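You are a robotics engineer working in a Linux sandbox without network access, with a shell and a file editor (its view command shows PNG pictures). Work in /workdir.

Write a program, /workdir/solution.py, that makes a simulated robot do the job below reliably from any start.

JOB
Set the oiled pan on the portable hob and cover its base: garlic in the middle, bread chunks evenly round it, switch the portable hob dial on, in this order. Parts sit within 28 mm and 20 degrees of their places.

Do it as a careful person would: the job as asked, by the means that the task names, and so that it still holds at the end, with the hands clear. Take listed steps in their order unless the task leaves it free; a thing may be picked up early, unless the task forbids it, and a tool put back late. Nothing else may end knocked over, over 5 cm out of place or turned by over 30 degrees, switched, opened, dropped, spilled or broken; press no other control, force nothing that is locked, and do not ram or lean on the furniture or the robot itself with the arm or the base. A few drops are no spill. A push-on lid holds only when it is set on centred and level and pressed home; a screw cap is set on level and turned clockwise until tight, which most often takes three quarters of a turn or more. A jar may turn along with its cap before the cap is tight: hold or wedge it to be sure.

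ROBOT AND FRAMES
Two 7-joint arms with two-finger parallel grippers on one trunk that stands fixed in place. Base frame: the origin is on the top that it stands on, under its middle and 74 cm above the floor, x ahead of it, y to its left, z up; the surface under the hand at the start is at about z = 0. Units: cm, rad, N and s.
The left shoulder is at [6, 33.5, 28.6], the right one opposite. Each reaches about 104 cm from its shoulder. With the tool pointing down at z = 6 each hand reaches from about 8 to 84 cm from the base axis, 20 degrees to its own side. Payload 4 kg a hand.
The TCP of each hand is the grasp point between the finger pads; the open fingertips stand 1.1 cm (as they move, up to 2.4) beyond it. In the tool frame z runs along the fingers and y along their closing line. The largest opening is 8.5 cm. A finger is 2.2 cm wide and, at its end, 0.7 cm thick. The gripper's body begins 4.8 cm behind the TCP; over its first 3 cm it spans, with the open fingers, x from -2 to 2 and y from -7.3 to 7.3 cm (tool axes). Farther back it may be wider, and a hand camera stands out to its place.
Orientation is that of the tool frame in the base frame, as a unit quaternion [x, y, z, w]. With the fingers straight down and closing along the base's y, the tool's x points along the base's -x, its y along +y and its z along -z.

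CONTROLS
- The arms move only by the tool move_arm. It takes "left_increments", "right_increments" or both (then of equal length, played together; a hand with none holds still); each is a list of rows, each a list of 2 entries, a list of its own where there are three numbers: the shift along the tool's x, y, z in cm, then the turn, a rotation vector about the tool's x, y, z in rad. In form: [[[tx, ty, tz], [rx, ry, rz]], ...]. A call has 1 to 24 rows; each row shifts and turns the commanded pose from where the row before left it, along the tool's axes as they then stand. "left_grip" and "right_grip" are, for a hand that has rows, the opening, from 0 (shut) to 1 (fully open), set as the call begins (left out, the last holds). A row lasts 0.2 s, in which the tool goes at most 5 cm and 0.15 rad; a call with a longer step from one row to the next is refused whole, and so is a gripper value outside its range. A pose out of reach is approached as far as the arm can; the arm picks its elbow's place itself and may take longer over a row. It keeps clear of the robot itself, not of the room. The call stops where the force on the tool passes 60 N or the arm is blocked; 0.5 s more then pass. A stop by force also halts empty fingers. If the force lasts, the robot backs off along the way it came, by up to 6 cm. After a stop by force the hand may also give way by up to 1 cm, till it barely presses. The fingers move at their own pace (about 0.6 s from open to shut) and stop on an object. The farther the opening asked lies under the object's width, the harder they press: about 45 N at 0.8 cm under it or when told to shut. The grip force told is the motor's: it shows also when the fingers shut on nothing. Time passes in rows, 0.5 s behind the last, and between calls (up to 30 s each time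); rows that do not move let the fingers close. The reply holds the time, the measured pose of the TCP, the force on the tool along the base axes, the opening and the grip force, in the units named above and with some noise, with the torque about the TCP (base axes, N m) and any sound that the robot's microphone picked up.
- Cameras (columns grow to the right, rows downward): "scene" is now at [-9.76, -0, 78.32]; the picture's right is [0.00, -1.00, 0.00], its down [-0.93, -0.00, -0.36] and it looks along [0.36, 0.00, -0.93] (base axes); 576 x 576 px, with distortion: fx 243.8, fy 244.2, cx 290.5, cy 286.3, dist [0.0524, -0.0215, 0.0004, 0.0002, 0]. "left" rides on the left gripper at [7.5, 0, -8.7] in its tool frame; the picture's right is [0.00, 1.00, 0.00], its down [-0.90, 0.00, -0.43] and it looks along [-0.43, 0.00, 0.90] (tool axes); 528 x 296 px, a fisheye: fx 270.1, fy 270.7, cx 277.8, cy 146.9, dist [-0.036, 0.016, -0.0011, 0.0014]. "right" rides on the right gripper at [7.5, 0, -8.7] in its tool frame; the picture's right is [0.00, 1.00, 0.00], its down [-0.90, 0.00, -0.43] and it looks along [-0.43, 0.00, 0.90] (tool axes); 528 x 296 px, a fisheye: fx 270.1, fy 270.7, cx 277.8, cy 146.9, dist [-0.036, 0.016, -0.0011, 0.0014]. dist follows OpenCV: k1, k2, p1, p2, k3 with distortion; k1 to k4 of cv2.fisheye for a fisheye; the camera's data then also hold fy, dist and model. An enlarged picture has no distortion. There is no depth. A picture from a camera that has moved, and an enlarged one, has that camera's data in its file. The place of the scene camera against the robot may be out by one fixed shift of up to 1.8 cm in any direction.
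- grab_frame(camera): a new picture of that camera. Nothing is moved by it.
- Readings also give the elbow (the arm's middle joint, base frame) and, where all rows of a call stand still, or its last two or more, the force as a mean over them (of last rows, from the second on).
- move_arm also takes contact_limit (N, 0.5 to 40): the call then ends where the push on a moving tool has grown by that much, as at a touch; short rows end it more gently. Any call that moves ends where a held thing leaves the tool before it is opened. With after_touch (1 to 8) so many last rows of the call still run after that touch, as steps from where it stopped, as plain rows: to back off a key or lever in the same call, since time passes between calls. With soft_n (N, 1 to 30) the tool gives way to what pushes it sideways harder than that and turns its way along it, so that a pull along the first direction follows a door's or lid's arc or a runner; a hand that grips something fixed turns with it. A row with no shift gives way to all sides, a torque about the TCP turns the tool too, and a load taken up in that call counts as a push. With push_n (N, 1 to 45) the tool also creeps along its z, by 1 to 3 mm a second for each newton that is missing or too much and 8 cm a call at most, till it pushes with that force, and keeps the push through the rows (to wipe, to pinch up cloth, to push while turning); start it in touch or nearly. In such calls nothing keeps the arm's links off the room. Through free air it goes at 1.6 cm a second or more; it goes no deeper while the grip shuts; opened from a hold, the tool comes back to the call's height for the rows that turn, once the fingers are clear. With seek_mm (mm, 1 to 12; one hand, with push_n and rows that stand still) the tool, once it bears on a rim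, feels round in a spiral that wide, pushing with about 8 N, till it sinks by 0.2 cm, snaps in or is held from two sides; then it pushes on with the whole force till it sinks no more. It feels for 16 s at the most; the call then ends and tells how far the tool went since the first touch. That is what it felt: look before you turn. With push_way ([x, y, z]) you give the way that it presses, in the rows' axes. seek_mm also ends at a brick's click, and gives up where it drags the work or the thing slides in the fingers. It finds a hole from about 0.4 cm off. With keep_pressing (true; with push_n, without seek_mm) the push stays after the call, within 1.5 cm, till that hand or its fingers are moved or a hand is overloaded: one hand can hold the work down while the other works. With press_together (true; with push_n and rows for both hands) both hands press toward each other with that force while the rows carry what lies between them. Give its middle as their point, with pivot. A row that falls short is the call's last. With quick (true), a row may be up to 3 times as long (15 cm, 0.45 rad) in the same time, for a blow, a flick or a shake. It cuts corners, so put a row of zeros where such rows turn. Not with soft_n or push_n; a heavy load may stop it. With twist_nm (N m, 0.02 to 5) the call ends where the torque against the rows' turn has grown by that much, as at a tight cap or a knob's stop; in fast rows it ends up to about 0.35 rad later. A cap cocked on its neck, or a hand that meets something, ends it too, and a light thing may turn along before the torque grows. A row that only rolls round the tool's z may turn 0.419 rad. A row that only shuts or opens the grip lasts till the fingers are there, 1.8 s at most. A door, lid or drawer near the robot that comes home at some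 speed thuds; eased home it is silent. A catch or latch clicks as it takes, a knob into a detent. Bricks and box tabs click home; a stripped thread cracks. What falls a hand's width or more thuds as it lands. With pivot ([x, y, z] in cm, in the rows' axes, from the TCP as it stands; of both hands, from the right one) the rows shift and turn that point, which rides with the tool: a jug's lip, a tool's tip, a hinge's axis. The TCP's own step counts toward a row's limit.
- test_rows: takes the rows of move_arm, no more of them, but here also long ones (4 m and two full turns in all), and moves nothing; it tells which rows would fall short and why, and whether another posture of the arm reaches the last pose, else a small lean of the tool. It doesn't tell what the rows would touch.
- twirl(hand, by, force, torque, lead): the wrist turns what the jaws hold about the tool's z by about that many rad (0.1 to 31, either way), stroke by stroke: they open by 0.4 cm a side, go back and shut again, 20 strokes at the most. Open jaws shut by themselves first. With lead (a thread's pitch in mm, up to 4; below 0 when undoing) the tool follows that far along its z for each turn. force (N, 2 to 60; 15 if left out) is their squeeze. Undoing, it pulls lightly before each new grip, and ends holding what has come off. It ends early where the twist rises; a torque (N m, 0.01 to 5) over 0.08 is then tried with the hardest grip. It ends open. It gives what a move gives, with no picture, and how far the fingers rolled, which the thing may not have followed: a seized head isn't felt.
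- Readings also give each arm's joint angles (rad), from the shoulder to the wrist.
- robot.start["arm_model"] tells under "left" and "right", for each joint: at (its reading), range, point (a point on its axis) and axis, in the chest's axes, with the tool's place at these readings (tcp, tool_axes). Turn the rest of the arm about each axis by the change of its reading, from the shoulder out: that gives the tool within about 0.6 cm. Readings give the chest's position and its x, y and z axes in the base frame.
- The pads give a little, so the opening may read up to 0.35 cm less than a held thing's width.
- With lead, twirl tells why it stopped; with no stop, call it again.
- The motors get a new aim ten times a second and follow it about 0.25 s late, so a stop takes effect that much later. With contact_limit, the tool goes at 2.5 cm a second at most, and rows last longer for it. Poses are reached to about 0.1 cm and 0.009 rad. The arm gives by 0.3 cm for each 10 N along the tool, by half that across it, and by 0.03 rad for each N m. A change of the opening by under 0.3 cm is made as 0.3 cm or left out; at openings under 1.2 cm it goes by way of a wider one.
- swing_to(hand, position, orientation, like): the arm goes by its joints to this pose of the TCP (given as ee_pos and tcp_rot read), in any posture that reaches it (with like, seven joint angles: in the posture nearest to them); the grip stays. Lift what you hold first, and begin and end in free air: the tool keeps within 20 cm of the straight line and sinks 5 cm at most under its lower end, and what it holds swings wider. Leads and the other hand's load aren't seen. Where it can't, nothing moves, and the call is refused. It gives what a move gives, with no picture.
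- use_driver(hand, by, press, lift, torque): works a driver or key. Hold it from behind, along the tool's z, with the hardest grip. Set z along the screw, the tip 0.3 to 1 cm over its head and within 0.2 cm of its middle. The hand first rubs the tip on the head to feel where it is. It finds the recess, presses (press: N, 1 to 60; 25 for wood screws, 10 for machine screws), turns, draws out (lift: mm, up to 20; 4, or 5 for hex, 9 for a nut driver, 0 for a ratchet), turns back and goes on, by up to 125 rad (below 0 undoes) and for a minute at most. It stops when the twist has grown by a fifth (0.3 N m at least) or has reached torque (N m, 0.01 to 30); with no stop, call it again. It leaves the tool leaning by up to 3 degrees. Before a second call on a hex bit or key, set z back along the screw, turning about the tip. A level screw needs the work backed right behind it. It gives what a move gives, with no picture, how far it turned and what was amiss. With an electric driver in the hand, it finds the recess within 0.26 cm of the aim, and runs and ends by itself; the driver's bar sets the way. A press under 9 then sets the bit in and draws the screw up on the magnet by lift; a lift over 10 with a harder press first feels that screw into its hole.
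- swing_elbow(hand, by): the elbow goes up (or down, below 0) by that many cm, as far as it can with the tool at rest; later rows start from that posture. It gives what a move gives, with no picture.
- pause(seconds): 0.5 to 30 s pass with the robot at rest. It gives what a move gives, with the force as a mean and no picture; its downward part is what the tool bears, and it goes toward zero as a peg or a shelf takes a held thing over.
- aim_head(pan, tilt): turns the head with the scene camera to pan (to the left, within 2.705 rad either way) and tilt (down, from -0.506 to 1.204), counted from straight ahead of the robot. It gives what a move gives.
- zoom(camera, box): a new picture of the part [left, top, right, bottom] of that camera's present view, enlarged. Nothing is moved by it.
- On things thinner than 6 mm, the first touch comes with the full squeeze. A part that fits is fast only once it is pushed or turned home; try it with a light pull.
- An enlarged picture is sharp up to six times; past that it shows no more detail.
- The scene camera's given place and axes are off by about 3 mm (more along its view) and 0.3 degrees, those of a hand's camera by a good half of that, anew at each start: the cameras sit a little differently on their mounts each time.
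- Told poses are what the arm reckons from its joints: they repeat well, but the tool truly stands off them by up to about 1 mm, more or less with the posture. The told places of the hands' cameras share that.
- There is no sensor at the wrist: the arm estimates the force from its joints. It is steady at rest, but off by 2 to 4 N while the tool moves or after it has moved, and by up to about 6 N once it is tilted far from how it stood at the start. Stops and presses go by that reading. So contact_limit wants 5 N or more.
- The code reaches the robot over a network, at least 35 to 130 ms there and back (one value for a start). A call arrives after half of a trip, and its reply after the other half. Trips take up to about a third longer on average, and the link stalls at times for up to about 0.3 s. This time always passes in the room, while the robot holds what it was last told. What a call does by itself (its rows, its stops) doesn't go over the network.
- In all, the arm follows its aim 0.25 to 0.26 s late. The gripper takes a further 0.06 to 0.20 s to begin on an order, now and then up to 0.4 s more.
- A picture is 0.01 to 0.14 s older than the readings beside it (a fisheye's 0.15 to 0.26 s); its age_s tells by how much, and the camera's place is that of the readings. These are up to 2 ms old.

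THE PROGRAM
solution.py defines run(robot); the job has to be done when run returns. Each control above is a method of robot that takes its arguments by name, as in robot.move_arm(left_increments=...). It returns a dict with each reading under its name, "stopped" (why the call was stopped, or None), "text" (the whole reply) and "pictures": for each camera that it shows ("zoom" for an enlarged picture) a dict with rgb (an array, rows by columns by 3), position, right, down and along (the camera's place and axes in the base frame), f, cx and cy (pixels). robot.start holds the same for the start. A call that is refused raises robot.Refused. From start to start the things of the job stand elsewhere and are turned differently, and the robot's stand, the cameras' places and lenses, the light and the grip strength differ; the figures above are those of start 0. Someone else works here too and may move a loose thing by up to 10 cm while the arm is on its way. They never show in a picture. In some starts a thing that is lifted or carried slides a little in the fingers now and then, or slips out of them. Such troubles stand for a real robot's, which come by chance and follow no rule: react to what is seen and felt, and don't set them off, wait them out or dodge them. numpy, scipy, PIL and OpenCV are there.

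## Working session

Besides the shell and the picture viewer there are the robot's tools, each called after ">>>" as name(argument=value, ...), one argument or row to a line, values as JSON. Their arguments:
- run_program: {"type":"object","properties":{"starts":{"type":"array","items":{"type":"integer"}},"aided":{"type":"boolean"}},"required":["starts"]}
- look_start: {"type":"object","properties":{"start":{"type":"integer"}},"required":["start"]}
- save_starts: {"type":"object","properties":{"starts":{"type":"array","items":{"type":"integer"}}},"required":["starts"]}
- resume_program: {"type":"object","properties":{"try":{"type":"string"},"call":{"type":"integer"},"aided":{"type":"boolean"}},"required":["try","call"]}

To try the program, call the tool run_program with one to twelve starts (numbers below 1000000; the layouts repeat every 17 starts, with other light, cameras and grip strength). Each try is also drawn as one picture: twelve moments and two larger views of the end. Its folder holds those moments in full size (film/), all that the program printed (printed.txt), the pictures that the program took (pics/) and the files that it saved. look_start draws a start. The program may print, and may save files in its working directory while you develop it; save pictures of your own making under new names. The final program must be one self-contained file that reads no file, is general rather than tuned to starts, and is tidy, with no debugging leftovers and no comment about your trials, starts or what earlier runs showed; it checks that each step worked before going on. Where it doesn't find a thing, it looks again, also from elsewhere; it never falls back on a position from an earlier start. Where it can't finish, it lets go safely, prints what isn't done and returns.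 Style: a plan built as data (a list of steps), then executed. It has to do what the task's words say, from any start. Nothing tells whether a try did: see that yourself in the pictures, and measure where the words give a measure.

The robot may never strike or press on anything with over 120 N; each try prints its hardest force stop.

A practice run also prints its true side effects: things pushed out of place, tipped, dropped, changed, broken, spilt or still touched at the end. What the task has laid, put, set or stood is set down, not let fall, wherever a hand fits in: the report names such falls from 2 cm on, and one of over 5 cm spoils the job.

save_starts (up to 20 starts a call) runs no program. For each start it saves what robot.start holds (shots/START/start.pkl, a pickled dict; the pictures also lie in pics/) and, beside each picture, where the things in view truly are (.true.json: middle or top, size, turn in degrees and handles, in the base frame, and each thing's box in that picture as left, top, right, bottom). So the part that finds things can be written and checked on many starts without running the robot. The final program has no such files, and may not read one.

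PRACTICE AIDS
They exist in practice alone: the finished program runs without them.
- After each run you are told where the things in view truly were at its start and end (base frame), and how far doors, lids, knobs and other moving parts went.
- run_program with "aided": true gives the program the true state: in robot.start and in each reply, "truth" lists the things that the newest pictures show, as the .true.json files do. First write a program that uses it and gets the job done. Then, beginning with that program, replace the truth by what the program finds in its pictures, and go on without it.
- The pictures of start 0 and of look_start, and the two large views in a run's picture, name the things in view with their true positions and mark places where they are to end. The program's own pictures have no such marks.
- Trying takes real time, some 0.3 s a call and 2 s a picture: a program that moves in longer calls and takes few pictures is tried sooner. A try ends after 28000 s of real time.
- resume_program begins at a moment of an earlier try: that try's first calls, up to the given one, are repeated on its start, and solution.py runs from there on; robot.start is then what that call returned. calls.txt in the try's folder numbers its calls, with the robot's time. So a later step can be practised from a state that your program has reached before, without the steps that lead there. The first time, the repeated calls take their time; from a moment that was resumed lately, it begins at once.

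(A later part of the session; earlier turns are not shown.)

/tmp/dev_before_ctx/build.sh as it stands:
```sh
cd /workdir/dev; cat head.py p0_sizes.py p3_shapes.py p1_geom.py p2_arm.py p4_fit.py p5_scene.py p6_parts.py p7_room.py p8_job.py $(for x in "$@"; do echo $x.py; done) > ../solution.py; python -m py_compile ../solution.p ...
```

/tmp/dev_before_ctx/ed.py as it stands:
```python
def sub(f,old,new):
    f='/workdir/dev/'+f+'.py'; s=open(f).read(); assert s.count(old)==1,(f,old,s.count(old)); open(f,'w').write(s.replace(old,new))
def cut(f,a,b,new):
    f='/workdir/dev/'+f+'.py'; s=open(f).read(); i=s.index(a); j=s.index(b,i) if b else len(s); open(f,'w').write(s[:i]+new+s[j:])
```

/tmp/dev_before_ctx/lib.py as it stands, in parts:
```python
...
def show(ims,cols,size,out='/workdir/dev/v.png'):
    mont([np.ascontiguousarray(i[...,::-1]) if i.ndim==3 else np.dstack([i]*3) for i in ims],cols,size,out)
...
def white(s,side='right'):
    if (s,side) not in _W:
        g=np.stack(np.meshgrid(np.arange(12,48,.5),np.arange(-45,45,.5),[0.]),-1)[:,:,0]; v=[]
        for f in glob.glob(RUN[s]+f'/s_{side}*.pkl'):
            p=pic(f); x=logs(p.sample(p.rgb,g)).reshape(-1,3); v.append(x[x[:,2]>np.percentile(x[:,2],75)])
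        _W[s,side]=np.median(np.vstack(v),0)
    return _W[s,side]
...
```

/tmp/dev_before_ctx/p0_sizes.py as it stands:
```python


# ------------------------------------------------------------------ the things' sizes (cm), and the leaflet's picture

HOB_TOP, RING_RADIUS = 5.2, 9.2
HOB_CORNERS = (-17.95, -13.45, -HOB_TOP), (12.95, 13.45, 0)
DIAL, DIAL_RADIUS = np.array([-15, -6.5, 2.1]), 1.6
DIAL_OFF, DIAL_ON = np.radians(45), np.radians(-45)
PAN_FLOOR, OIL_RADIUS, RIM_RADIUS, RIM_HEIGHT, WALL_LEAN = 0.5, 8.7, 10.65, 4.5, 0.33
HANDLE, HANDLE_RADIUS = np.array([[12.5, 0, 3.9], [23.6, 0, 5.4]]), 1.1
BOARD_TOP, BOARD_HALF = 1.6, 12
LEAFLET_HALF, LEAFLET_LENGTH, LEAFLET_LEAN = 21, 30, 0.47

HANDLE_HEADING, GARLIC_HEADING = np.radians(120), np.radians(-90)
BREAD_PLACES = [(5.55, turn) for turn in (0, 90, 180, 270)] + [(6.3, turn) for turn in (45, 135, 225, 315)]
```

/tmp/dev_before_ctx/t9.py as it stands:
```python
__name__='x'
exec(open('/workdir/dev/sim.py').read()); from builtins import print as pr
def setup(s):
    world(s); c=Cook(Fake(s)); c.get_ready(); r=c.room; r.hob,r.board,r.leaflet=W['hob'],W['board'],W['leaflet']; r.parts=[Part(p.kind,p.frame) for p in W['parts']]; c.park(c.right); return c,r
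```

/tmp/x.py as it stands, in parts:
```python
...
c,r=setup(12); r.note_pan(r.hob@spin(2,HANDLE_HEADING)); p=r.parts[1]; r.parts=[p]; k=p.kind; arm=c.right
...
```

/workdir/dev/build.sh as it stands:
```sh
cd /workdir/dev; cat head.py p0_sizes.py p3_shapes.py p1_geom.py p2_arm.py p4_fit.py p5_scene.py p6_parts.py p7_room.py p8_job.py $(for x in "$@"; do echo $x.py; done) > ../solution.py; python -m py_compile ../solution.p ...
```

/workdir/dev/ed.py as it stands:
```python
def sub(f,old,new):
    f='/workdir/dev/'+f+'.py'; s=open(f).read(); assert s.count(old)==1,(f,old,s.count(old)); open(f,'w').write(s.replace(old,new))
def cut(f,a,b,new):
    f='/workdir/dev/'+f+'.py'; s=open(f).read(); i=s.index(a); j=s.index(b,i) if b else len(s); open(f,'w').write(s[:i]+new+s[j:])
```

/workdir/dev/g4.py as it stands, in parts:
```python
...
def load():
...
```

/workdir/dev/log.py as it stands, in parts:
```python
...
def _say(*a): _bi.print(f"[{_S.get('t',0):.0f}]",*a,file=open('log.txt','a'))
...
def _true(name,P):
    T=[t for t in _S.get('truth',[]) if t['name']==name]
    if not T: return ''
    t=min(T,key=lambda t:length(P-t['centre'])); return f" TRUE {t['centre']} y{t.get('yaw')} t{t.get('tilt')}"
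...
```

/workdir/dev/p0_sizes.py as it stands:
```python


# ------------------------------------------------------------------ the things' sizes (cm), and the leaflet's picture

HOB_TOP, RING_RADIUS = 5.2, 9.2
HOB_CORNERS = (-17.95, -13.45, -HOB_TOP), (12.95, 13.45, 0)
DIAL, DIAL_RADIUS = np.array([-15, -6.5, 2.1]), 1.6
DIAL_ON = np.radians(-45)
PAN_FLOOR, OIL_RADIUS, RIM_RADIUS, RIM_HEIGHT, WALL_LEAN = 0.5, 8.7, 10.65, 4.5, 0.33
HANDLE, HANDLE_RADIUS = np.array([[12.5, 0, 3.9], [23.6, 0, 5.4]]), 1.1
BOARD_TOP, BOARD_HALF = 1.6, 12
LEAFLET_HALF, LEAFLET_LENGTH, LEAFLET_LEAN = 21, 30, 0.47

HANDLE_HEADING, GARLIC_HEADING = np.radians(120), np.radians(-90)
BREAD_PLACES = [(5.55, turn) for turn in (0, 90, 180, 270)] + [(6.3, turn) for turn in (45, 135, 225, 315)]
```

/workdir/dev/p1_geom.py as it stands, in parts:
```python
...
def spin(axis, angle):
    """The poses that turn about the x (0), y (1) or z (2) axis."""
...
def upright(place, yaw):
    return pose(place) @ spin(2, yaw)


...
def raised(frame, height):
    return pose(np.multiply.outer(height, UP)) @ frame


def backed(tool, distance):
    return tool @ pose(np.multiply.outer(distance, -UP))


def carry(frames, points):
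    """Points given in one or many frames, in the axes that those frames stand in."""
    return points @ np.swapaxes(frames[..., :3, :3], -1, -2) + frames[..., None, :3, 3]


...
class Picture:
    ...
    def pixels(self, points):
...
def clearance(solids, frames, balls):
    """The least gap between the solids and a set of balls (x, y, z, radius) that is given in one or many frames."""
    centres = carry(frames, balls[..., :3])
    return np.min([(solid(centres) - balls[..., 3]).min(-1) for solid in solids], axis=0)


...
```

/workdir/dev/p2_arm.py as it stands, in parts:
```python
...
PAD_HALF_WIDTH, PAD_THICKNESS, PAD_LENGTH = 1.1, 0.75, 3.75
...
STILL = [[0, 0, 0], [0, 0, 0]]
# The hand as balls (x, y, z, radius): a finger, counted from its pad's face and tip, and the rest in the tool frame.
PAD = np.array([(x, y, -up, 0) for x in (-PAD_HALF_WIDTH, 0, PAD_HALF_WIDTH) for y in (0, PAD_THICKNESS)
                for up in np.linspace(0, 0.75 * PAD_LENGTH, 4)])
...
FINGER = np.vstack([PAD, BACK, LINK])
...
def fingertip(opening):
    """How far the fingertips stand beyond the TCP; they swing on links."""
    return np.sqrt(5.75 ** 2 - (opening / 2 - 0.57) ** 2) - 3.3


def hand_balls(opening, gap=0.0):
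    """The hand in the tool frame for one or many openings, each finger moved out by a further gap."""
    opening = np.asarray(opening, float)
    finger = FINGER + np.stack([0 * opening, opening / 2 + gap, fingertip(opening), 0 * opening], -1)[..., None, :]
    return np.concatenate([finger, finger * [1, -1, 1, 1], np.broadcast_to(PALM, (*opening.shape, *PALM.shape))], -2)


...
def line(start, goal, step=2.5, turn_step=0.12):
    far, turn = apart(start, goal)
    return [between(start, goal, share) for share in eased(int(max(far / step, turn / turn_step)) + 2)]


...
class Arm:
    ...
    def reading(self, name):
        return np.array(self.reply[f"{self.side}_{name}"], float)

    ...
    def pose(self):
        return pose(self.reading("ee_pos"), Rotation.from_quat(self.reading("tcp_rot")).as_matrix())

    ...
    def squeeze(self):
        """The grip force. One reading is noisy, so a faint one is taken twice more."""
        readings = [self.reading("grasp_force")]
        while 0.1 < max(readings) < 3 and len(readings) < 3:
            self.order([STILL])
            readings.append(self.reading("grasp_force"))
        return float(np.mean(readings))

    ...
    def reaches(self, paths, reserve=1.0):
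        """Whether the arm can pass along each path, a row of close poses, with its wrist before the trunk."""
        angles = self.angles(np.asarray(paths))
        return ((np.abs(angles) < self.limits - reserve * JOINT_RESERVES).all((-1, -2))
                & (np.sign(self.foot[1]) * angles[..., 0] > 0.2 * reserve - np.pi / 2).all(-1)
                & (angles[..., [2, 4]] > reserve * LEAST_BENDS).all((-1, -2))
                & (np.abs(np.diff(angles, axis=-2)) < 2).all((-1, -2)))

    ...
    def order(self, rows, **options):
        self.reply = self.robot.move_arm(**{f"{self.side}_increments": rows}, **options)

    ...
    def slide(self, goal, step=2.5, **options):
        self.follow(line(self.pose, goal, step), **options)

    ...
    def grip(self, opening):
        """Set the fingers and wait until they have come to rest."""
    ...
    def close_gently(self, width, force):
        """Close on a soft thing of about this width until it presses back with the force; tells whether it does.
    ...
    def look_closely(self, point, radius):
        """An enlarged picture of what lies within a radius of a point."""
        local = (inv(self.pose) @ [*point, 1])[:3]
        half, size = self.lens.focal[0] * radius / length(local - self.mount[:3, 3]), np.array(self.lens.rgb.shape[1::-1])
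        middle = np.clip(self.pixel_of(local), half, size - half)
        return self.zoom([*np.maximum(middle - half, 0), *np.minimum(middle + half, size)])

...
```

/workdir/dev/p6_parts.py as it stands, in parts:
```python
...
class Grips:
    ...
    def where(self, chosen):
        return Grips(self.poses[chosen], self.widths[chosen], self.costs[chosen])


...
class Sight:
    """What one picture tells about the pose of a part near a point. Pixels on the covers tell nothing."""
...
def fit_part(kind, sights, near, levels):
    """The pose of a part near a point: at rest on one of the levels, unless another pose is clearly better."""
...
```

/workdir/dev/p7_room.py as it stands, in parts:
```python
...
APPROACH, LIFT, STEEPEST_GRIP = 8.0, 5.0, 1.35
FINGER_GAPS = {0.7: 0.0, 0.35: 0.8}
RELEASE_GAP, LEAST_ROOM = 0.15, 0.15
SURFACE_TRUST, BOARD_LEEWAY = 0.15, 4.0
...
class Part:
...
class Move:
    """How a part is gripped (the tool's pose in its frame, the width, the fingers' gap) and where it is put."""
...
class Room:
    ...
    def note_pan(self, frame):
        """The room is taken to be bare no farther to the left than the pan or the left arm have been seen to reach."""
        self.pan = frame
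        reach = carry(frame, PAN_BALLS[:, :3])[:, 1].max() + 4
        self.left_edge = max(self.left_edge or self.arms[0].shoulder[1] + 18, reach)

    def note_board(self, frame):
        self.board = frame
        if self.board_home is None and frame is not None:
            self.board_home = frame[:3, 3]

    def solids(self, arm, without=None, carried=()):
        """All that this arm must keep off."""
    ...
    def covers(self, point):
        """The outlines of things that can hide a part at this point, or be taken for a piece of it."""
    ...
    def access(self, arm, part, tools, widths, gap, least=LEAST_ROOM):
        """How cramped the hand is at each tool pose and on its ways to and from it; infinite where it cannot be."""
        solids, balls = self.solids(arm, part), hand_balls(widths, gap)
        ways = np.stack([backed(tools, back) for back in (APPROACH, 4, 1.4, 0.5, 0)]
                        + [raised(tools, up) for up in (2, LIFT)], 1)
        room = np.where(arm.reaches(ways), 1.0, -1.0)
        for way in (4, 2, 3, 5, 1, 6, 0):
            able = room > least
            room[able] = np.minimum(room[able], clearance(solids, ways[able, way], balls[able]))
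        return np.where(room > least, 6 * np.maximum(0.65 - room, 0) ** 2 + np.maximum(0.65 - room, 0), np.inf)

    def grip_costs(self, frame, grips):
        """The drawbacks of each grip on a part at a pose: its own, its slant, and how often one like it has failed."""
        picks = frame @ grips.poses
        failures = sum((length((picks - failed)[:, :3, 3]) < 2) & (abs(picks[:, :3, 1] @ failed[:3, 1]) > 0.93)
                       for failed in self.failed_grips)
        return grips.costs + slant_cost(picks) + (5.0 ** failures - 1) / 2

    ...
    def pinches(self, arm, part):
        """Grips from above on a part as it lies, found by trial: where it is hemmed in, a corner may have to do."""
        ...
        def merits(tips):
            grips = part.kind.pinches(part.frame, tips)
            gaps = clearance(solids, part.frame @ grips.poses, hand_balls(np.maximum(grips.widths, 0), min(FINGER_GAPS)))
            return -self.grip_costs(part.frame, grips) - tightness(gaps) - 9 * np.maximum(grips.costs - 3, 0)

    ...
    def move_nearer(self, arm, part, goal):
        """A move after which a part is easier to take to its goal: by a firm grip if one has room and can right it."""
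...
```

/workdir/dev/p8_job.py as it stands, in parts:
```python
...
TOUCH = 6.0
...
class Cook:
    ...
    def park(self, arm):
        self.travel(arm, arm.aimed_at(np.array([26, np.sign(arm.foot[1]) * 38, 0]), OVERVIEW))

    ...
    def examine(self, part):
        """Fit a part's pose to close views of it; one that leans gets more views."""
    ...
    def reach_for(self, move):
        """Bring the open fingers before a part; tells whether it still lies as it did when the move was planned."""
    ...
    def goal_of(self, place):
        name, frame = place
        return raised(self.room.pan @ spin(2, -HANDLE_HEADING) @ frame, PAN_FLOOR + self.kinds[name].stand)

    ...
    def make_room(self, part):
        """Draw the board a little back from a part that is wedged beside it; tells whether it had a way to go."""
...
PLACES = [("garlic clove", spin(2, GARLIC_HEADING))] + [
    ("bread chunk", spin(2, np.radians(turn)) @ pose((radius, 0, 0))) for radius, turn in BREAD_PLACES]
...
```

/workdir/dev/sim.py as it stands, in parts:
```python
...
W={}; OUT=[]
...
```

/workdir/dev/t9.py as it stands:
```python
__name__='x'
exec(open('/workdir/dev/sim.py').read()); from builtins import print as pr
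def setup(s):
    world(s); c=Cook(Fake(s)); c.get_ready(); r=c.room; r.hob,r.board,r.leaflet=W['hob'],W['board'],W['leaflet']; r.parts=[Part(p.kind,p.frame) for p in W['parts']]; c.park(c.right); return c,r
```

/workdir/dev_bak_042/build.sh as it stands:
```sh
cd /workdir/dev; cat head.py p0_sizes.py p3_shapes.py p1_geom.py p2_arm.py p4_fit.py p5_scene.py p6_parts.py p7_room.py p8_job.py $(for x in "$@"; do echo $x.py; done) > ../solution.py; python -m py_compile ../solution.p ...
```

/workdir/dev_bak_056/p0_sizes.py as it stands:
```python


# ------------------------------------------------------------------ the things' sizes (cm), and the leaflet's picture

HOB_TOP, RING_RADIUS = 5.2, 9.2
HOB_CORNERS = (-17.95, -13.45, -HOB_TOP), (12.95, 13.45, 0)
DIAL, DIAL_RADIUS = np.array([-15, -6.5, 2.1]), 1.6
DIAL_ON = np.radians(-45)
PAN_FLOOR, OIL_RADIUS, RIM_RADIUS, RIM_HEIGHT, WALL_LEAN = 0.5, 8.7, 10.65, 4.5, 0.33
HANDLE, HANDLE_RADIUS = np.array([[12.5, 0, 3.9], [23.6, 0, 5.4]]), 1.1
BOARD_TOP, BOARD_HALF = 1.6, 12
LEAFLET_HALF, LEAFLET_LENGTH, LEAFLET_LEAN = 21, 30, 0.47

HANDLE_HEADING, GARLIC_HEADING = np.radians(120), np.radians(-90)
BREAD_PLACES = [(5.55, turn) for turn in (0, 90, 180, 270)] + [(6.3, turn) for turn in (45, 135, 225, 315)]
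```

```bash
cd /workdir && grep -v -e '!!     ' -e measure_pan -e posture runs/059*/log.txt | cut -c1-200 | head -60
```

```text
[2474] swing_to left
[2484] swing_to right
[2494] look_at_dial [24.09, 1.95, 7.3] y46 t0 shift [0. 0. 0.] TRUE [23.8, 1.9, 6.3] yNone tNone 
[2504] look_at_dial [23.7, 1.77, 7.3] y44 t0 shift [0. 0. 0.] TRUE [23.8, 1.9, 6.3] yNone tNone 
[2526] survey (36s) shift [-0.13  0.17 -0.02] hob [38.9, 8.36, 5.2] y0 t0 board [37.35, -18.5, 1.6] y86 t0 leaflet [52.81, -24.75, 0.0] y-2 t27 call 35
[2581] examine [51.82, -7.33, 1.99] y109 t146 q0.97 p19 TRUE [51.6, -7.2, 1.8] y107.0 t147 
[2612] glance True [51.7, -7.28, 1.99] y109 t146 q0.89 p20 TRUE [51.6, -7.2, 1.8] y107.0 t147 
[2661] pick cost 3.4 w3.54 gap 0.7 slant 32 3.36>3.31/0.2 2.81>2.89/1.3 DRAG goal [49.66, -35.25, 1.99] y109 t146 call 94 
[2694] examine FAILED [49.55, -34.88, 2.08] y109 t146 q-1.00 p24 TRUE [51.5, -7.2, 1.2] y110.0 t165
[2694] !! lay a bread chunk in place 8: a bread chunk is not where it was seen
[2725] survey (5s) shift [-0.13  0.17 -0.02] hob [38.9, 8.36, 5.2] y0 t0 board [37.3, -18.5, 1.6] y86 t0 leaflet [52.81, -24.75, 0.0] y-2 t27 call 134
[2752] examine [51.68, -7.27, 1.31] y108 t164 q0.92 p42 TRUE [51.5, -7.2, 1.2] y110.0 t165 
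[2782] glance True [51.61, -7.33, 1.31] y111 t164 q0.92 p43 TRUE [51.5, -7.2, 1.2] y110.0 t165 
[2785] STOP row 2 (right hand): the force on the tool changed by as much as was as
[2785] !! lay a bread chunk in place 8: the right arm ended 2.5 cm and 0.00 rad short (stopped in row 2 (right hand): the force on the tool changed by as much as was asked; the commanded pose now lies
[2814] survey (2s) shift [-0.13  0.17 -0.02] hob [38.9, 8.36, 5.2] y0 t0 board [37.35, -18.5, 1.6] y86 t0 leaflet [52.81, -24.75, 0.0] y-2 t27 call 177
[2840] examine [51.7, -7.31, 1.36] y112 t165 q0.93 p61 TRUE [51.5, -7.2, 1.2] y110.0 t165 
[2873] STOP row 5 (right hand): the force on the tool changed by as much as was as
[2877] STOP row 2 (right hand): the held thing left the tool
[2899] survey (2s) shift [-0.13  0.17 -0.02] hob [38.9, 8.36, 5.2] y0 t0 board [34.0, -18.35, 1.6] y87 t0 leaflet [52.81, -24.75, 0.0] y-2 t27 call 215
[2925] examine [51.68, -7.27, 1.22] y109 t167 q0.95 p77 TRUE [51.5, -7.2, 1.2] y110.0 t165 
[2958] glance True [51.7, -7.24, 1.22] y112 t167 q0.92 p78 TRUE [51.5, -7.2, 1.2] y110.0 t165 
[2967] pick cost 18.9 w3.79 gap 0.35 slant 25 4.49>4.52/0.0 3.84>3.84/1.1 goal [39.5, -19.5, 3.61] y-163 t104 call 236 
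[2972] holds False F0.0 [39.52, -19.41, 8.66] y-163 t104 TRUE [51.6, -7.2, 1.2] y112.0 t165 
[2972] !! lay a bread chunk in place 8: the bread chunk has slipped
[2972] holds False F0.0 [39.52, -19.41, 8.66] y-163 t104 TRUE [51.6, -7.2, 1.2] y112.0 t165 
[3011] survey (2s) shift [-0.13  0.17 -0.02] hob [38.9, 8.36, 5.2] y0 t0 board [34.0, -18.35, 1.6] y87 t0 leaflet [52.81, -24.75, 0.0] y-2 t27 call 271
[3037] examine [51.75, -7.22, 1.32] y114 t167 q0.94 p98 TRUE [51.6, -7.2, 1.2] y112.0 t165 
[3069] glance True [51.74, -7.24, 1.32] y115 t167 q0.92 p99 TRUE [51.6, -7.2, 1.2] y112.0 t165 
[3077] pick cost 20.3 w3.77 gap 0.35 slant 22 4.47>4.52/0.0 3.82>3.84/1.4 goal [39.5, -19.5, 3.56] y-177 t112 call 292 
[3082] holds False F0.0 [39.46, -19.45, 8.63] y-177 t112 TRUE [51.6, -7.2, 1.2] y112.0 t165 
[3082] !! lay a bread chunk in place 8: the bread chunk has slipped
[3082] holds False F0.0 [39.46, -19.45, 8.63] y-177 t112 TRUE [51.6, -7.2, 1.2] y112.0 t165 
[3118] survey (2s) shift [-0.13  0.17 -0.02] hob [38.9, 8.36, 5.2] y0 t0 board [34.0, -18.35, 1.6] y87 t0 leaflet [52.81, -24.75, 0.0] y-2 t27 call 325
[3142] examine [51.74, -7.24, 1.3] y114 t166 q0.94 p119 TRUE [51.6, -7.2, 1.2] y112.0 t165 
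[3176] glance True [51.84, -7.43, 1.3] y107 t166 q0.89 p120 TRUE [51.6, -7.2, 1.2] y112.0 t165 
[3208] STOP row 3 (right hand): the held thing left the tool
[3216] pick cost 15.1 w3.64 gap 0.35 slant 43 3.75>3.8/0.1 3.20>3.27/1.0 goal [39.5, -19.5, 3.7] y-149 t80 call 373 
[3219] STOP row 16 (right hand): the held thing left the tool
[3219] !! lay a bread chunk in place 8: the right arm ended 18.6 cm and 1.94 rad short (stopped in row 16 (right hand): the held thing left the tool; the commanded pose is now the measured one)
[3219] holds False F0.0 [33.15, 1.33, 15.17] y-149 t123 TRUE [35.9, 1.8, 7.7] y-55.0 t83 
[3281] swing_to right
[3286] survey (7s) shift [-0.13  0.17 -0.02] hob [38.9, 8.36, 5.2] y0 t0 board [34.0, -18.35, 1.6] y87 t0 leaflet [52.81, -24.75, 0.0] y-2 t27 call 426
[3301] examine [34.42, 4.92, 7.26] y-144 t0 q0.93 p149 TRUE [34.3, 5.0, 7.2] y-145.0 t0 
[3314] glance True [34.4, 4.94, 7.26] y-138 t0 q1.04 p150 TRUE [34.3, 5.0, 7.2] y-145.0 t0 
[3316] STOP row 1 (right hand): the force on the tool changed by as much as was as
[3316] !! lay a bread chunk in place 8: the right arm ended 3.5 cm and 0.00 rad short (stopped in row 1 (right hand): the force on the tool changed by as much as was asked; the commanded pose now lies
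[3346] survey (3s) shift [-0.13  0.17 -0.02] hob [38.9, 8.36, 5.2] y0 t0 board [34.0, -18.35, 1.6] y87 t0 leaflet [52.81, -24.75, 0.0] y-2 t27 call 465
[3366] examine [36.18, 1.78, 7.62] y-30 t73 q0.95 p168 TRUE [36.0, 1.8, 7.6] y-50.0 t82 
[3402] examine [39.53, 2.76, 7.13] y-80 t0 q0.95 p170 TRUE [39.4, 2.8, 7.2] y-86.0 t0 
[3432] glance True [39.43, 2.61, 7.13] y-81 t0 q0.98 p171 TRUE [39.4, 2.8, 7.2] y-86.0 t0 
[3456] pick cost 1.3 w4.17 gap 0.35 slant 14 4.40>4.45/0.1 3.85>3.88/1.3 goal [39.5, -19.5, 3.1] y-67 t0 call 500 
[3460] holds True F1.1 [39.54, -19.48, 8.22] y-67 t0 TRUE [39.5, -19.5, 8.2] y-72.0 t0 
[3474] examine [39.57, -19.55, 3.05] y-69 t0 q0.95 p173 TRUE [39.5, -19.5, 3.1] y-73.0 t0 
[3487] glance True [39.48, -19.39, 3.05] y-73 t0 q0.96 p174 TRUE [39.5, -19.5, 3.1] y-73.0 t0 
[3506] pick cost 2.7 w3.67 gap 0.7 slant 15 4.06>4.07/0.0 3.51>3.53/1.0 goal [43.33, 3.49, 7.2] y-45 t0 call 530 
[3510] holds True F0.6 [43.43, 3.49, 12.26] y-45 t0 TRUE [43.3, 3.4, 12.3] y-48.0 t1 
[3517] glance True [43.23, 3.51, 7.2] y-45 t0 q0.94 p175 TRUE [43.3, 3.4, 7.2] y-47.0 t0 
[3542] survey (1s) shift [-0.13  0.17 -0.02] hob [38.9, 8.36, 5.2] y0 t0 board [34.0, -18.35, 1.6] y87 t0 leaflet [52.81, -24.75, 0.0] y-2 t27 call 562
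[3556] examine [35.97, 1.77, 7.49] y-47 t81 q0.89 p193 TRUE [36.0, 1.8, 7.6] y-50.0 t82 
```

```bash
cd /workdir; cat > dev/probe4.py <<'E'


# ---- development probe on 055_start1024 call 1224
def _known(c):
    r=c.room; r.hob=pose([38.87,8.36,5.2]); r.note_pan(r.hob@spin(2,HANDLE_HEADING)); r.left_edge=60
    c.right.lens_shift=np.array([-.14,.14,-.03]); c.white[c.right]=_pk.load(open('/workdir/runs/057_start1024/p040.pkl','rb'))['white']
    r.note_board(upright([37.35,-18.5,1.6],np.radians(86))); r.leaflet=upright([52.81,-24.75,0],np.radians(-2))@spin(1,LEAFLET_LEAN)
    r.parts=[Part(c.kinds['bread chunk'],_pk.load(open('/workdir/dev/k1.pkl','rb'))['F'][0])]; c.surveyed=True
    c.survey=lambda:r.note_board(pose([-3.35,0,0])@r.board)
    c.make_room(r.parts[0]); c.right.grip(8.5)
def _F(arm):
    arm.order([STILL]*6); return f"ft {arm.reading('ft_force')} grip {arm.squeeze():.1f} w {arm.opening}"
def _lift(c,nudge):
    arm,r=c.right,c.room; p=r.parts[0]; c.examine(p)
    P=r.pinches(arm,p); P=P.where(P.widths<4.5); T=p.frame@P.poses; r.failed_grips=[]
    k=r.grip_costs(p.frame,P)+r.access(arm,p,T,P.widths,.35); i=k.argmin(); _say('best',k[i],P.costs[i],P.widths[i],'close',T[i,:3,1].round(2),'tip',(T[i]@[0,0,fingertip(P.widths[i]),1])[:3].round(1))
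    m=Move(p,P.poses[i],P.widths[i],.35,p.frame,k[i])
    c.reach_for(m); tool=p.frame@m.grip
    arm.slide(backed(tool,3.5)); arm.slide(tool,slack=.35,contact_limit=TOUCH)
    way=tool[:3,1]*np.sign(tool[:3,1]@[-1,-1,0])
    if nudge: arm.slide(pose(nudge*way)@tool,.4); arm.look_closely(p.frame[:3,3],4.2); _say('nudged',_true(p.kind.name,p.frame[:3,3]))
    _say('before',_F(arm)); ok=arm.close_gently(m.width,.8); _say('closed',ok,_F(arm)); arm.look_closely(p.frame[:3,3],4.2); _say(_N,_true(p.kind.name,p.frame[:3,3]))
    for h in (.3,.4,.8,1.5):
        arm.slide(raised(arm.pose,h),.4,slack=9); arm.look_closely(p.frame[:3,3],4.2); _say(h,_F(arm),_true(p.kind.name,p.frame[:3,3]))
    if arm.squeeze()>.25: arm.slide(raised(arm.pose,-2.9),.4,slack=9,contact_limit=6)
    arm.grip(m.width+.7); arm.slide(backed(arm.pose,8),slack=9); arm.slide(raised(arm.pose,4),slack=9)
PLAN=[PLAN[0],('known',_known),('lift',_lift,0),('lift',_lift,.65),('end',lambda c:0)]
RETRIES=0
E
sh dev/build.sh log probe4
```

```text
1967 ../solution.py
```

>>> resume_program(
  try="055_start1024",
  call=1224,
  aided=true,
)

```text
start 1024: the program ran to its end; ended at 2649 s after 103 calls; force stops 0; side effects: none; picture: runs/060_start1024/film.png
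truly, at the start (base frame, cm): oiled pan middle [38.0, 36.0, 3.3], turned 60.0 degrees; garlic clove middle [21.0, -17.0, 0.9], turned 97.0 degrees; bread chunk middle [37.9, -7.2, 3.1], turned -143.0 degrees; bread chunk middle [23.8, -36.4, 1.5], turned 83.0 degrees; bread chunk middle [33.5, -36.5, 1.5], turned -89.0 degrees; bread chunk middle [40.8, -35.8, 1.5], turned -124.0 degrees; bread chunk middle [36.5, -26.2, 3.1], turned -9.0 degrees; bread chunk middle [31.5, -18.2, 3.1], turned -38.0 degrees; bread chunk middle [44.9, -19.1, 3.1], turned 86.0 degrees; bread chunk middle [26.2, -7.2, 3.1], turned 169.0 degrees; portable hob dial middle [23.8, 1.9, 6.3], turned to 0.0 degrees (shut 0.0, open 90.0); bread board middle [37.2, -18.6, 0.8], turned -94.0 degrees; leaflet middle [62.5, -26.0, 13.3], turned -91.0 degrees
truly, at the end (base frame, cm): oiled pan middle [35.6, 13.6, 8.5], turned -150.0 degrees; garlic clove middle [39.2, 8.5, 6.6], turned -87.0 degrees; bread chunk middle [34.5, 3.8, 7.2], turned -135.0 degrees; bread chunk middle [34.6, 12.7, 7.2], turned 137.0 degrees; bread chunk middle [44.5, 8.1, 7.2], turned -7.0 degrees; bread chunk middle [38.8, 2.7, 7.2], turned -93.0 degrees; bread chunk middle [39.2, 13.7, 7.2], turned 92.0 degrees; bread chunk middle [33.4, 8.3, 7.2], turned 179.0 degrees; bread chunk middle [50.5, -7.5, 1.2], turned 98.0 degrees; bread chunk middle [43.5, 12.4, 7.2], turned 44.0 degrees; portable hob dial middle [23.8, 1.9, 6.3], turned to 0.0 degrees (shut 0.0, open 90.0); leaflet middle [62.5, -26.0, 13.3], turned -91.0 degrees; bread board middle [33.7, -19.0, 0.8], turned -91.0 degrees
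truly, parts that move: portable hob dial turns from 0 (shut) to 90 (open) degrees: 0 at the start, 0 to 0 on the way, 0 at the end
Done: the pan is on the hob with its base covered, and the hob is on.
```

```bash
cd /workdir && grep -v -e '!!     ' -e measure_pan -e posture runs/060*/log.txt | cut -c1-200 | head -60
```

```text
[2474] swing_to left
[2484] swing_to right
[2494] STOP row 5 (right hand): the force on the tool changed by as much as was as
[2499] STOP row 3 (right hand): the held thing left the tool
[2527] examine [51.3, -7.69, 1.32] y101 t163 q0.89 p4 TRUE [51.2, -7.5, 1.2] y97.0 t165 
[2527] best 3.407006142674509 2.099678597087395 3.8352702305056403 close [-0.86 -0.5  -0.12] tip [50.8 -6.6  1.8]
[2545] glance True [51.17, -7.69, 1.32] y96 t163 q0.88 p5 TRUE [51.2, -7.5, 1.2] y97.0 t165 
[2550] before ft [-1.8  0.5  0.6] grip 0.0 w 4.52
[2556] closed True ft [1.7 1.3 0. ] grip 1.2 w 3.95
[2556] [6]  TRUE [51.2, -7.5, 1.2] y97.0 t165
[2561] 0.3 ft [ 0.6  0.1 -2.1] grip 0.8 w 3.91  TRUE [51.2, -7.5, 1.2] y97.0 t165
[2566] 0.4 ft [ 2.5  0.1 -4.8] grip 0.6 w 3.95  TRUE [51.2, -7.5, 1.2] y97.0 t165
[2570] 0.8 ft [ 2.2  0.5 -4.5] grip 1.0 w 3.95  TRUE [51.2, -7.5, 1.2] y97.0 t165
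[2574] 1.5 ft [-0.2  1.1 -0.5] grip 0.1 w 3.91  TRUE [51.2, -7.5, 1.2] y97.0 t165
[2597] examine [51.32, -7.68, 1.34] y96 t163 q0.89 p14 TRUE [51.2, -7.5, 1.2] y97.0 t165 
[2597] best 3.999545646215768 2.654913168508289 3.6603268570687377 close [-0.9  -0.15 -0.42] tip [51.1 -7.2  2. ]
[2619] glance True [51.24, -7.63, 1.34] y94 t163 q0.88 p15 TRUE [51.2, -7.5, 1.2] y97.0 t165 
[2624] nudged  TRUE [51.0, -7.5, 1.2] y97.0 t165
[2626] before ft [ 0.1 -1.3  1. ] grip 0.1 w 4.52
[2632] closed True ft [1.  0.  1.8] grip 0.6 w 3.76
[2632] [17]  TRUE [50.6, -7.5, 1.2] y98.0 t164
[2635] 0.3 ft [-1.  -0.7  0.3] grip 0.0 w 3.72  TRUE [50.5, -7.5, 1.2] y98.0 t165
[2638] 0.4 ft [-1.6  0.7  0. ] grip 0.1 w 3.72  TRUE [50.5, -7.5, 1.2] y98.0 t165
[2641] 0.8 ft [-1.6  0.6 -1.4] grip 0.1 w 3.72  TRUE [50.5, -7.5, 1.2] y98.0 t165
[2645] 1.5 ft [-0.5  1.4 -1.5] grip 0.1 w 3.72  TRUE [50.5, -7.5, 1.2] y98.0 t165
[2649] !! Done: the pan is on the hob with its base covered, and the hob is on.
[2649] END real 170 cpu 28 pics 21 calls 100
```

```bash
cd /workdir; python - <<'E'
exec(open('dev/ed.py').read())
sub('p7_room','RELEASE_GAP, LEAST_ROOM = 0.15, 0.15','RELEASE_GAP, SQUEEZED_GAP, LEAST_ROOM = 0.15, -0.15, 0.15')
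sub('p7_room','''        solids, balls = self.solids(arm, part), hand_balls(widths, gap)
        ways = np.stack([backed(tools, back) for back in (APPROACH, 4, 1.4, 0.5, 0)]
                        + [raised(tools, up) for up in (2, LIFT)], 1)
        room = np.where(arm.reaches(ways), 1.0, -1.0)
        for way in (4, 2, 3, 5, 1, 6, 0):
            able = room > least
''','''        solids, wide, squeezed = self.solids(arm, part), hand_balls(widths, gap), hand_balls(widths, SQUEEZED_GAP)
        ways = np.stack([backed(tools, back) for back in (APPROACH, 4, 1.4, 0.5, 0)]
                        + [raised(tools, up) for up in (2, LIFT)], 1)
        room = np.where(arm.reaches(ways), 1.0, -1.0)
        for way, balls in [*product((4, 2, 3, 5, 1, 6, 0), [wide]), (4, squeezed), (5, squeezed)]:
            able = room > least
''')
sub('p7_room','''            gaps = clearance(solids, part.frame @ grips.poses, hand_balls(np.maximum(grips.widths, 0), min(FINGER_GAPS)))
''','''            balls = np.hstack([hand_balls(np.maximum(grips.widths, 0), gap) for gap in (min(FINGER_GAPS), SQUEEZED_GAP)])
            gaps = clearance(solids, part.frame @ grips.poses, balls)
''')
E
grep -n "def clearance" -A16 dev/p1_geom.py; cat > dev/k4.py <<'E'
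__name__='x'
exec(open('/workdir/dev/t9.py').read())
D=pickle.load(open('/workdir/dev/k1.pkl','rb'))
c,r=setup(4); r.hob,r.leaflet=pose([38.87,8.36,5.2]),upright([52.81,-24.75,0],np.radians(-2))@spin(1,LEAFLET_LEAN); r.note_board(upright([37.35,-18.5,1.6],np.radians(86))); r.note_pan(W['pan']); r.note_pan(r.hob@spin(2,HANDLE_HEADING)); c.park(c.left)
K=c.kinds['bread chunk']; arm=c.right
def fit(run,ns,near):
    S=[Sight(K,P(run,n),P(run,n).d['white'],np.array(near),r.covers(np.array(near))) for n in ns]; return fit_part(K,S,np.array(near),[0.0])
r.parts=[]
Fs=[D['F'][0],fit('057_start1024',(39,40,41,42),[51.6,-7.2,1.3]),fit('060_start1024',(1,2,3,4),[51.2,-7.5,1.3])]; pickle.dump(Fs,open('/workdir/dev/k4.pkl','wb'))
B=r.board
for F,sh in ((Fs[0],0),(Fs[1],0),(Fs[1],3.35),(Fs[2],3.35)):
    r.board=pose([-sh,0,0])@B; p=Part(K,F); r.parts=[p]; t=time.time(); m=r.move_nearer(arm,p,c.goal_of(PLACES[8])); pr(fr(F),sh,f'{time.time()-t:.0f}s')
    if m: T=F@m.grip; pr('   ',round(m.cost,1),round(m.width,2),m.gap,m.lifted,fr(m.goal),'close',T[:3,1].round(2),'along',T[:3,2].round(2),'tip',(T@[0,0,fingertip(m.width),1])[:3].round(1),'room',[clearance(r.solids(arm,p),T,hand_balls(m.width,g)).round(2) for g in (m.gap,-.15)])
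E
python dev/k4.py
```

```text
161:def clearance(solids, frames, balls):
162-    """The least gap between the solids and a set of balls (x, y, z, radius) that is given in one or many frames."""
163-    centres = carry(frames, balls[..., :3])
164-    return np.min([(solid(centres) - balls[..., 3]).min(-1) for solid in solids], axis=0)
165-
166-
167-def as_balls(points):
168-    return np.concatenate([points, 0 * points[..., :1]], -1)
[51.8, -7.25, 1.74] y106 t147 0 21s
    3.0 3.64 0.35 False [49.84, -35.18, 1.74] y106 t147 close [-0.87 -0.45 -0.19] along [ 0.09  0.23 -0.97] tip [51.3 -6.7  2.5] room [np.float64(0.32), np.float64(0.32)]
[51.6, -7.24, 1.38] y110 t161 0 25s
    18.7 3.75 0.35 True [39.5, -19.5, 3.36] y-164 t112 close [ 0.98 -0.01  0.2 ] along [ 0.2  -0.09 -0.98] tip [51.2 -7.3  2.4] room [np.float64(0.34), np.float64(0.45)]
[51.6, -7.24, 1.38] y110 t161 3.35 21s
    4.1 3.64 0.35 False [49.86, -32.18, 1.38] y110 t161 close [-0.9  -0.15 -0.42] along [ 0.29  0.52 -0.8 ] tip [51.3 -6.8  2. ] room [np.float64(0.29), np.float64(0.59)]
[51.29, -7.69, 1.34] y100 t162 3.35 22s
    3.0 3.34 0.7 False [49.61, -31.63, 1.34] y100 t162 close [-0.82 -0.46 -0.35] along [ 0.13  0.44 -0.89] tip [51.1 -7.9  2. ] room [np.float64(0.31), np.float64(0.78)]
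```

```bash
cd /workdir && rm -f dev/v.png; cat dev/p0_sizes.py; python - <<'E'
__name__='x'
exec(open('/workdir/dev/t9.py').read())
c,r=setup(4); r.hob,r.leaflet=pose([38.87,8.36,5.2]),upright([52.81,-24.75,0],np.radians(-2))@spin(1,LEAFLET_LEAN); r.note_board(upright([34,-18.5,1.6],np.radians(86))); r.parts=[]; c.park(c.left)
arm=c.right; names='table trunk mast footL footR armL hob dial board leaflet edge pan'.split()
ims=[]
for n in (6,8,9,10,17,18):
    p=P('060_start1024',n); T=p.d['tool']; B=hand_balls(p.d['opening']); C=carry(T,B[:,:3]); S=r.solids(arm)
    pr(n,p.d['opening'],[(names[i],(S[i](C)-B[:,3]).min().round(2),C[(S[i](C)-B[:,3]).argmin()].round(1),(S[i](C)-B[:,3]).argmin()%len(FINGER)) for i in (6,9)])
    im=p.rgb.copy(); (x0,y0,z0),(x1,y1,z1)=HOB_CORNERS
    for a,b in (((x1,y0,z0),(x1,y0,z1)),((x1,y0,z1),(x1-5,y0,z1)),((x1,y0,z1),(x1,y0+5,z1)),((x1,y0,z0),(x1-5,y0,z0))):
        q=p.pixels(carry(r.hob,np.array([a,b]))).astype(int); cv2.line(im,tuple(q[0]),tuple(q[1]),(0,255,0),1)
    for q in p.pixels(C[:2*len(FINGER)]).astype(int): cv2.circle(im,tuple(q),2,(255,0,0),-1)
    ims.append(im)
show(ims,3,440)
E
```

```text
# ------------------------------------------------------------------ the things' sizes (cm), and the leaflet's picture

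HOB_TOP, RING_RADIUS = 5.2, 9.2
HOB_CORNERS = (-17.95, -13.45, -HOB_TOP), (12.95, 13.45, 0)
DIAL, DIAL_RADIUS = np.array([-15, -6.5, 2.1]), 1.6
DIAL_ON = np.radians(-45)
PAN_FLOOR, OIL_RADIUS, RIM_RADIUS, RIM_HEIGHT, WALL_LEAN = 0.5, 8.7, 10.65, 4.5, 0.33
HANDLE, HANDLE_RADIUS = np.array([[12.5, 0, 3.9], [23.6, 0, 5.4]]), 1.1
BOARD_TOP, BOARD_HALF = 1.6, 12
LEAFLET_HALF, LEAFLET_LENGTH, LEAFLET_LEAN = 21, 30, 0.47

HANDLE_HEADING, GARLIC_HEADING = np.radians(120), np.radians(-90)
BREAD_PLACES = [(5.55, turn) for turn in (0, 90, 180, 270)] + [(6.3, turn) for turn in (45, 135, 225, 315)]
6 3.95 [('hob', np.float64(0.18), array([52. , -5. ,  4.1]), np.int64(2)), ('leaflet', np.float64(0.41), array([53.8, -6.3,  2. ]), np.int64(20))]
8 3.95 [('hob', np.float64(0.19), array([52. , -5.1,  4.6]), np.int64(2)), ('leaflet', np.float64(0.64), array([53.8, -6.3,  2.5]), np.int64(20))]
9 3.95 [('hob', np.float64(0.21), array([52. , -4.9,  4.5]), np.int64(1)), ('leaflet', np.float64(1.05), array([53.8, -6.2,  3.4]), np.int64(20))]
10 3.91 [('hob', np.float64(0.13), array([52. , -4.7,  5.2]), np.int64(0)), ('leaflet', np.float64(1.86), array([53.7, -6.3,  5. ]), np.int64(20))]
17 3.76 [('hob', np.float64(0.99), array([51.8, -6.1,  3.1]), np.int64(0)), ('leaflet', np.float64(1.13), array([53.2, -7.8,  2.5]), np.int64(20))]
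18 3.72 [('hob', np.float64(1.01), array([51.7, -6.1,  3.3]), np.int64(0)), ('leaflet', np.float64(1.24), array([53.1, -7.9,  2.6]), np.int64(20))]
```

View /workdir/dev/v.png

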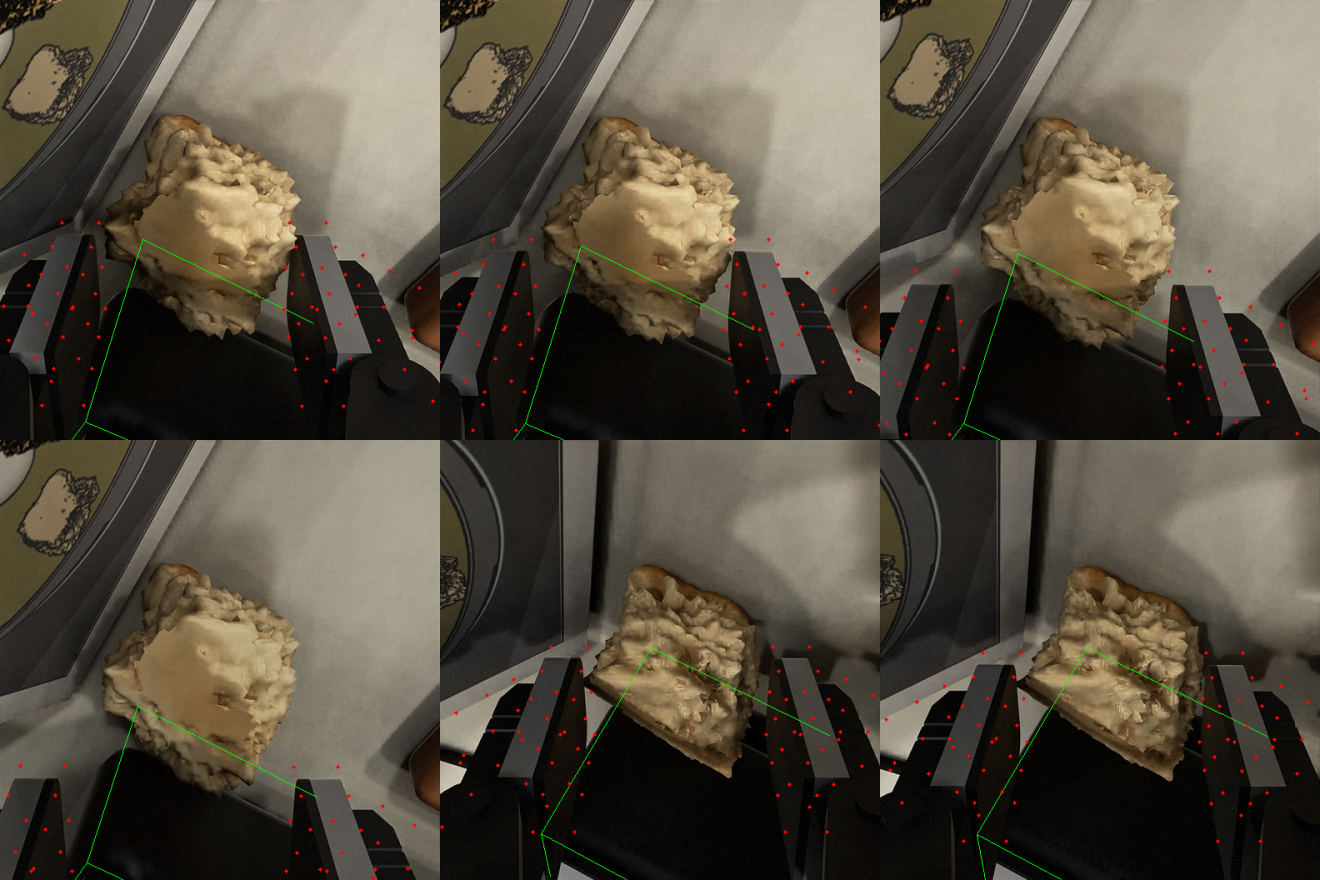

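```bash
cd /workdir && python - <<'E'
exec(open('dev/ed.py').read())
sub('p2_arm','for x in (-PAD_HALF_WIDTH, 0, PAD_HALF_WIDTH) for y','for x in np.linspace(-PAD_HALF_WIDTH, PAD_HALF_WIDTH, 5) for y')
E
sed -i 's/r.hob,r.board,r.leaflet=W\[.hob.\],W\[.board.\],W\[.leaflet.\];/r.hob,r.leaflet=W["hob"],W["leaflet"]; r.note_board(W["board"]);/' dev/t9.py; cat dev/t9.py | tail -1 | cut -c1-200
export OMP_NUM_THREADS=1 OPENBLAS_NUM_THREADS=1
(python dev/sim.py 0 1 2 3 4 5 6 7 8 > dev/sim_new_a.txt 2>&1 &) ; timeout 570 python dev/sim.py 9 10 11 12 13 14 15 16 > dev/sim_new_b.txt 2>&1; cat dev/sim_new_a.txt dev/sim_new_b.txt | cut -c1-420
```

```text
    world(s); c=Cook(Fake(s)); c.get_ready(); r=c.room; r.hob,r.leaflet=W["hob"],W["leaflet"]; r.note_board(W["board"]); r.parts=[Part(p.kind,p.frame) for p in W['parts']]; c.park(c.right); return c,r
0: cpu 149 t 559 | pan side 105 | ASIDE([ 44 -16] t0>0 c3.9 w2.5 s12,12) | 3.0/w2.3/s15,15 | 2.4 | 2.1 | 2.1 | 3.1/w3.7/s30,30 | 3.1/w3.7/s33,0 | ASIDE([ 13 -19] t0>0 c6.3 w3.7 s45,45) | 3.0 | ASIDE([ 16 -27] t0>8 c7.6 w4.1 s33,25) | 2.8 | ASIDE([ 27 -12] t45>8 c3.5 w4.3 s7,30) | 2.7 | OK
1: cpu 58 t 470 | pan side 105 | 1.7 | 2.3 | 2.1 | 3.2/w3.7/s15,15 | 2.0 | 2.6 | 2.3 | ASIDE([ 22 -34] t0>0 c2.8 w4.2 s30,30) | 3.0/w3.7/s15,15 | ASIDE([ 21 -19] t0>0 c5.4 w4.0 s33,33) | 3.2/w3.7/s15,15 | OK
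2: cpu 84 t 556 | pan side 90 | 2.8 | 2.1 | 2.8 | 2.1 | 3.0/w4.0/s15,15 | 3.4/w3.7/s15,15 | ASIDE([ 24 -25] t0>16 c2.7 w4.3 s33,17) | 2.8 | ASIDE([42 -8] t28>0 c2.2 w4.2 s15,15) | 2.8 | ASIDE([ 22 -33] t28>16 c3.4 w3.8 s22,31) | 2.8 | OK
3: cpu 240 t 629 | pan side -105 | DRAG[-6.  0.]([23 -1] t151>151 c5.7 w3.4 s4,4) | ASIDE([17 -1] t162>88 c16.9 w2.2 s32,61) | ASIDE([ 41 -22] t119>64 c9.9 w1.7 s18,37) | ASIDE([ 41 -22] t55>32 c6.4 w2.1 s12,15) | 3.0/w2.3/s15,15 | 2.6 | 2.6 | 2.1 | 2.1 | 1.9 | 3.6/w3.7/s0,0 | 2.7 | ASIDE([ 32 -29] t0>0 c3.6 w4.2 s15,15) | 3.9/w3.7/s15,15 | OK
9: cpu 130 t 553 | pan side 45 | pan side -45 | DRAG[-0. -5.]([ 49 -31] t0>0 c4.4 w2.5 s26,26) | 1.5 | 2.0 | 2.7 | 2.8 | 2.1 | 2.3 | 2.9 | ASIDE([ 23 -34] t0>0 c5.3 w4.0 s33,33) | 2.5 | DRAG[-3. -3.]([22 -9] t0>0 c1.6 w3.7 s16,16) | 3.3/w3.7/s15,15 | OK
10: cpu 108 t 534 | pan side -45 | 4.1/w2.3/s15,15 | 2.1 | 2.1 | 2.3 | 2.3 | 2.3 | ASIDE([ 21 -43] t0>0 c2.8 w3.7 s30,30) | 3.6/w3.7/s15,15 | ASIDE([ 29 -19] t0>0 c5.8 w3.7 s15,15) | 2.6 | ASIDE([ 47 -17] t99>32 c7.0 w3.9 s10,65) | 3.8/w3.7/s0,0 | OK
11: cpu 32 t 436 | pan side 75 | 1.4 | 2.8 | 2.7 | 2.1 | 2.8 | 2.9 | 2.3 | 2.3 | 3.9/w3.7/s15,15 | OK
12: cpu 64 t 539 | pan side 45 | pan side -75 | 1.4 | 2.1 | 2.8 | 2.8 | 1.6 | 2.8 | 2.3 | ASIDE([ 30 -30] t0>0 c5.5 w3.7 s15,15) | 2.9 | ASIDE([48 -3] t49>16 c4.1 w4.3 s3,31) | 3.4/w3.7/s15,15 | OK
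13: cpu 130 t 533 | pan side -90 | DRAG[-2. -4.]([14 -6] t0>0 c5.0 w2.7 s21,21) | 5.0/w2.5/s15,15 | 2.2 | 2.1 | 2.1 | 2.1 | 3.1/w3.7/s15,15 | ASIDE([ 23 -37] t0>0 c2.8 w4.2 s30,30) | 3.1/w3.7/s15,15 | ASIDE([ 13 -23] t0>0 c4.2 w3.7 s30,30) | 3.2/w3.7/s15,15 | DRAG[ -4. -11.]([42 -8] t0>0 c1.9 w4.3 s12,12) | 3.3/w3.7/s15,15 | OK
14: cpu 75 t 495 | pan side 105 | 1.7 | 2.1 | 2.1 | 3.1/w3.7/s30,30 | 1.6 | 2.3 | 2.5 | ASIDE([ 19 -26] t0>0 c2.8 w4.2 s30,30) | 3.8/w3.7/s15,15 | ASIDE([ 50 -14] t38>16 c3.1 w3.8 s6,17) | 2.8 | OK
```

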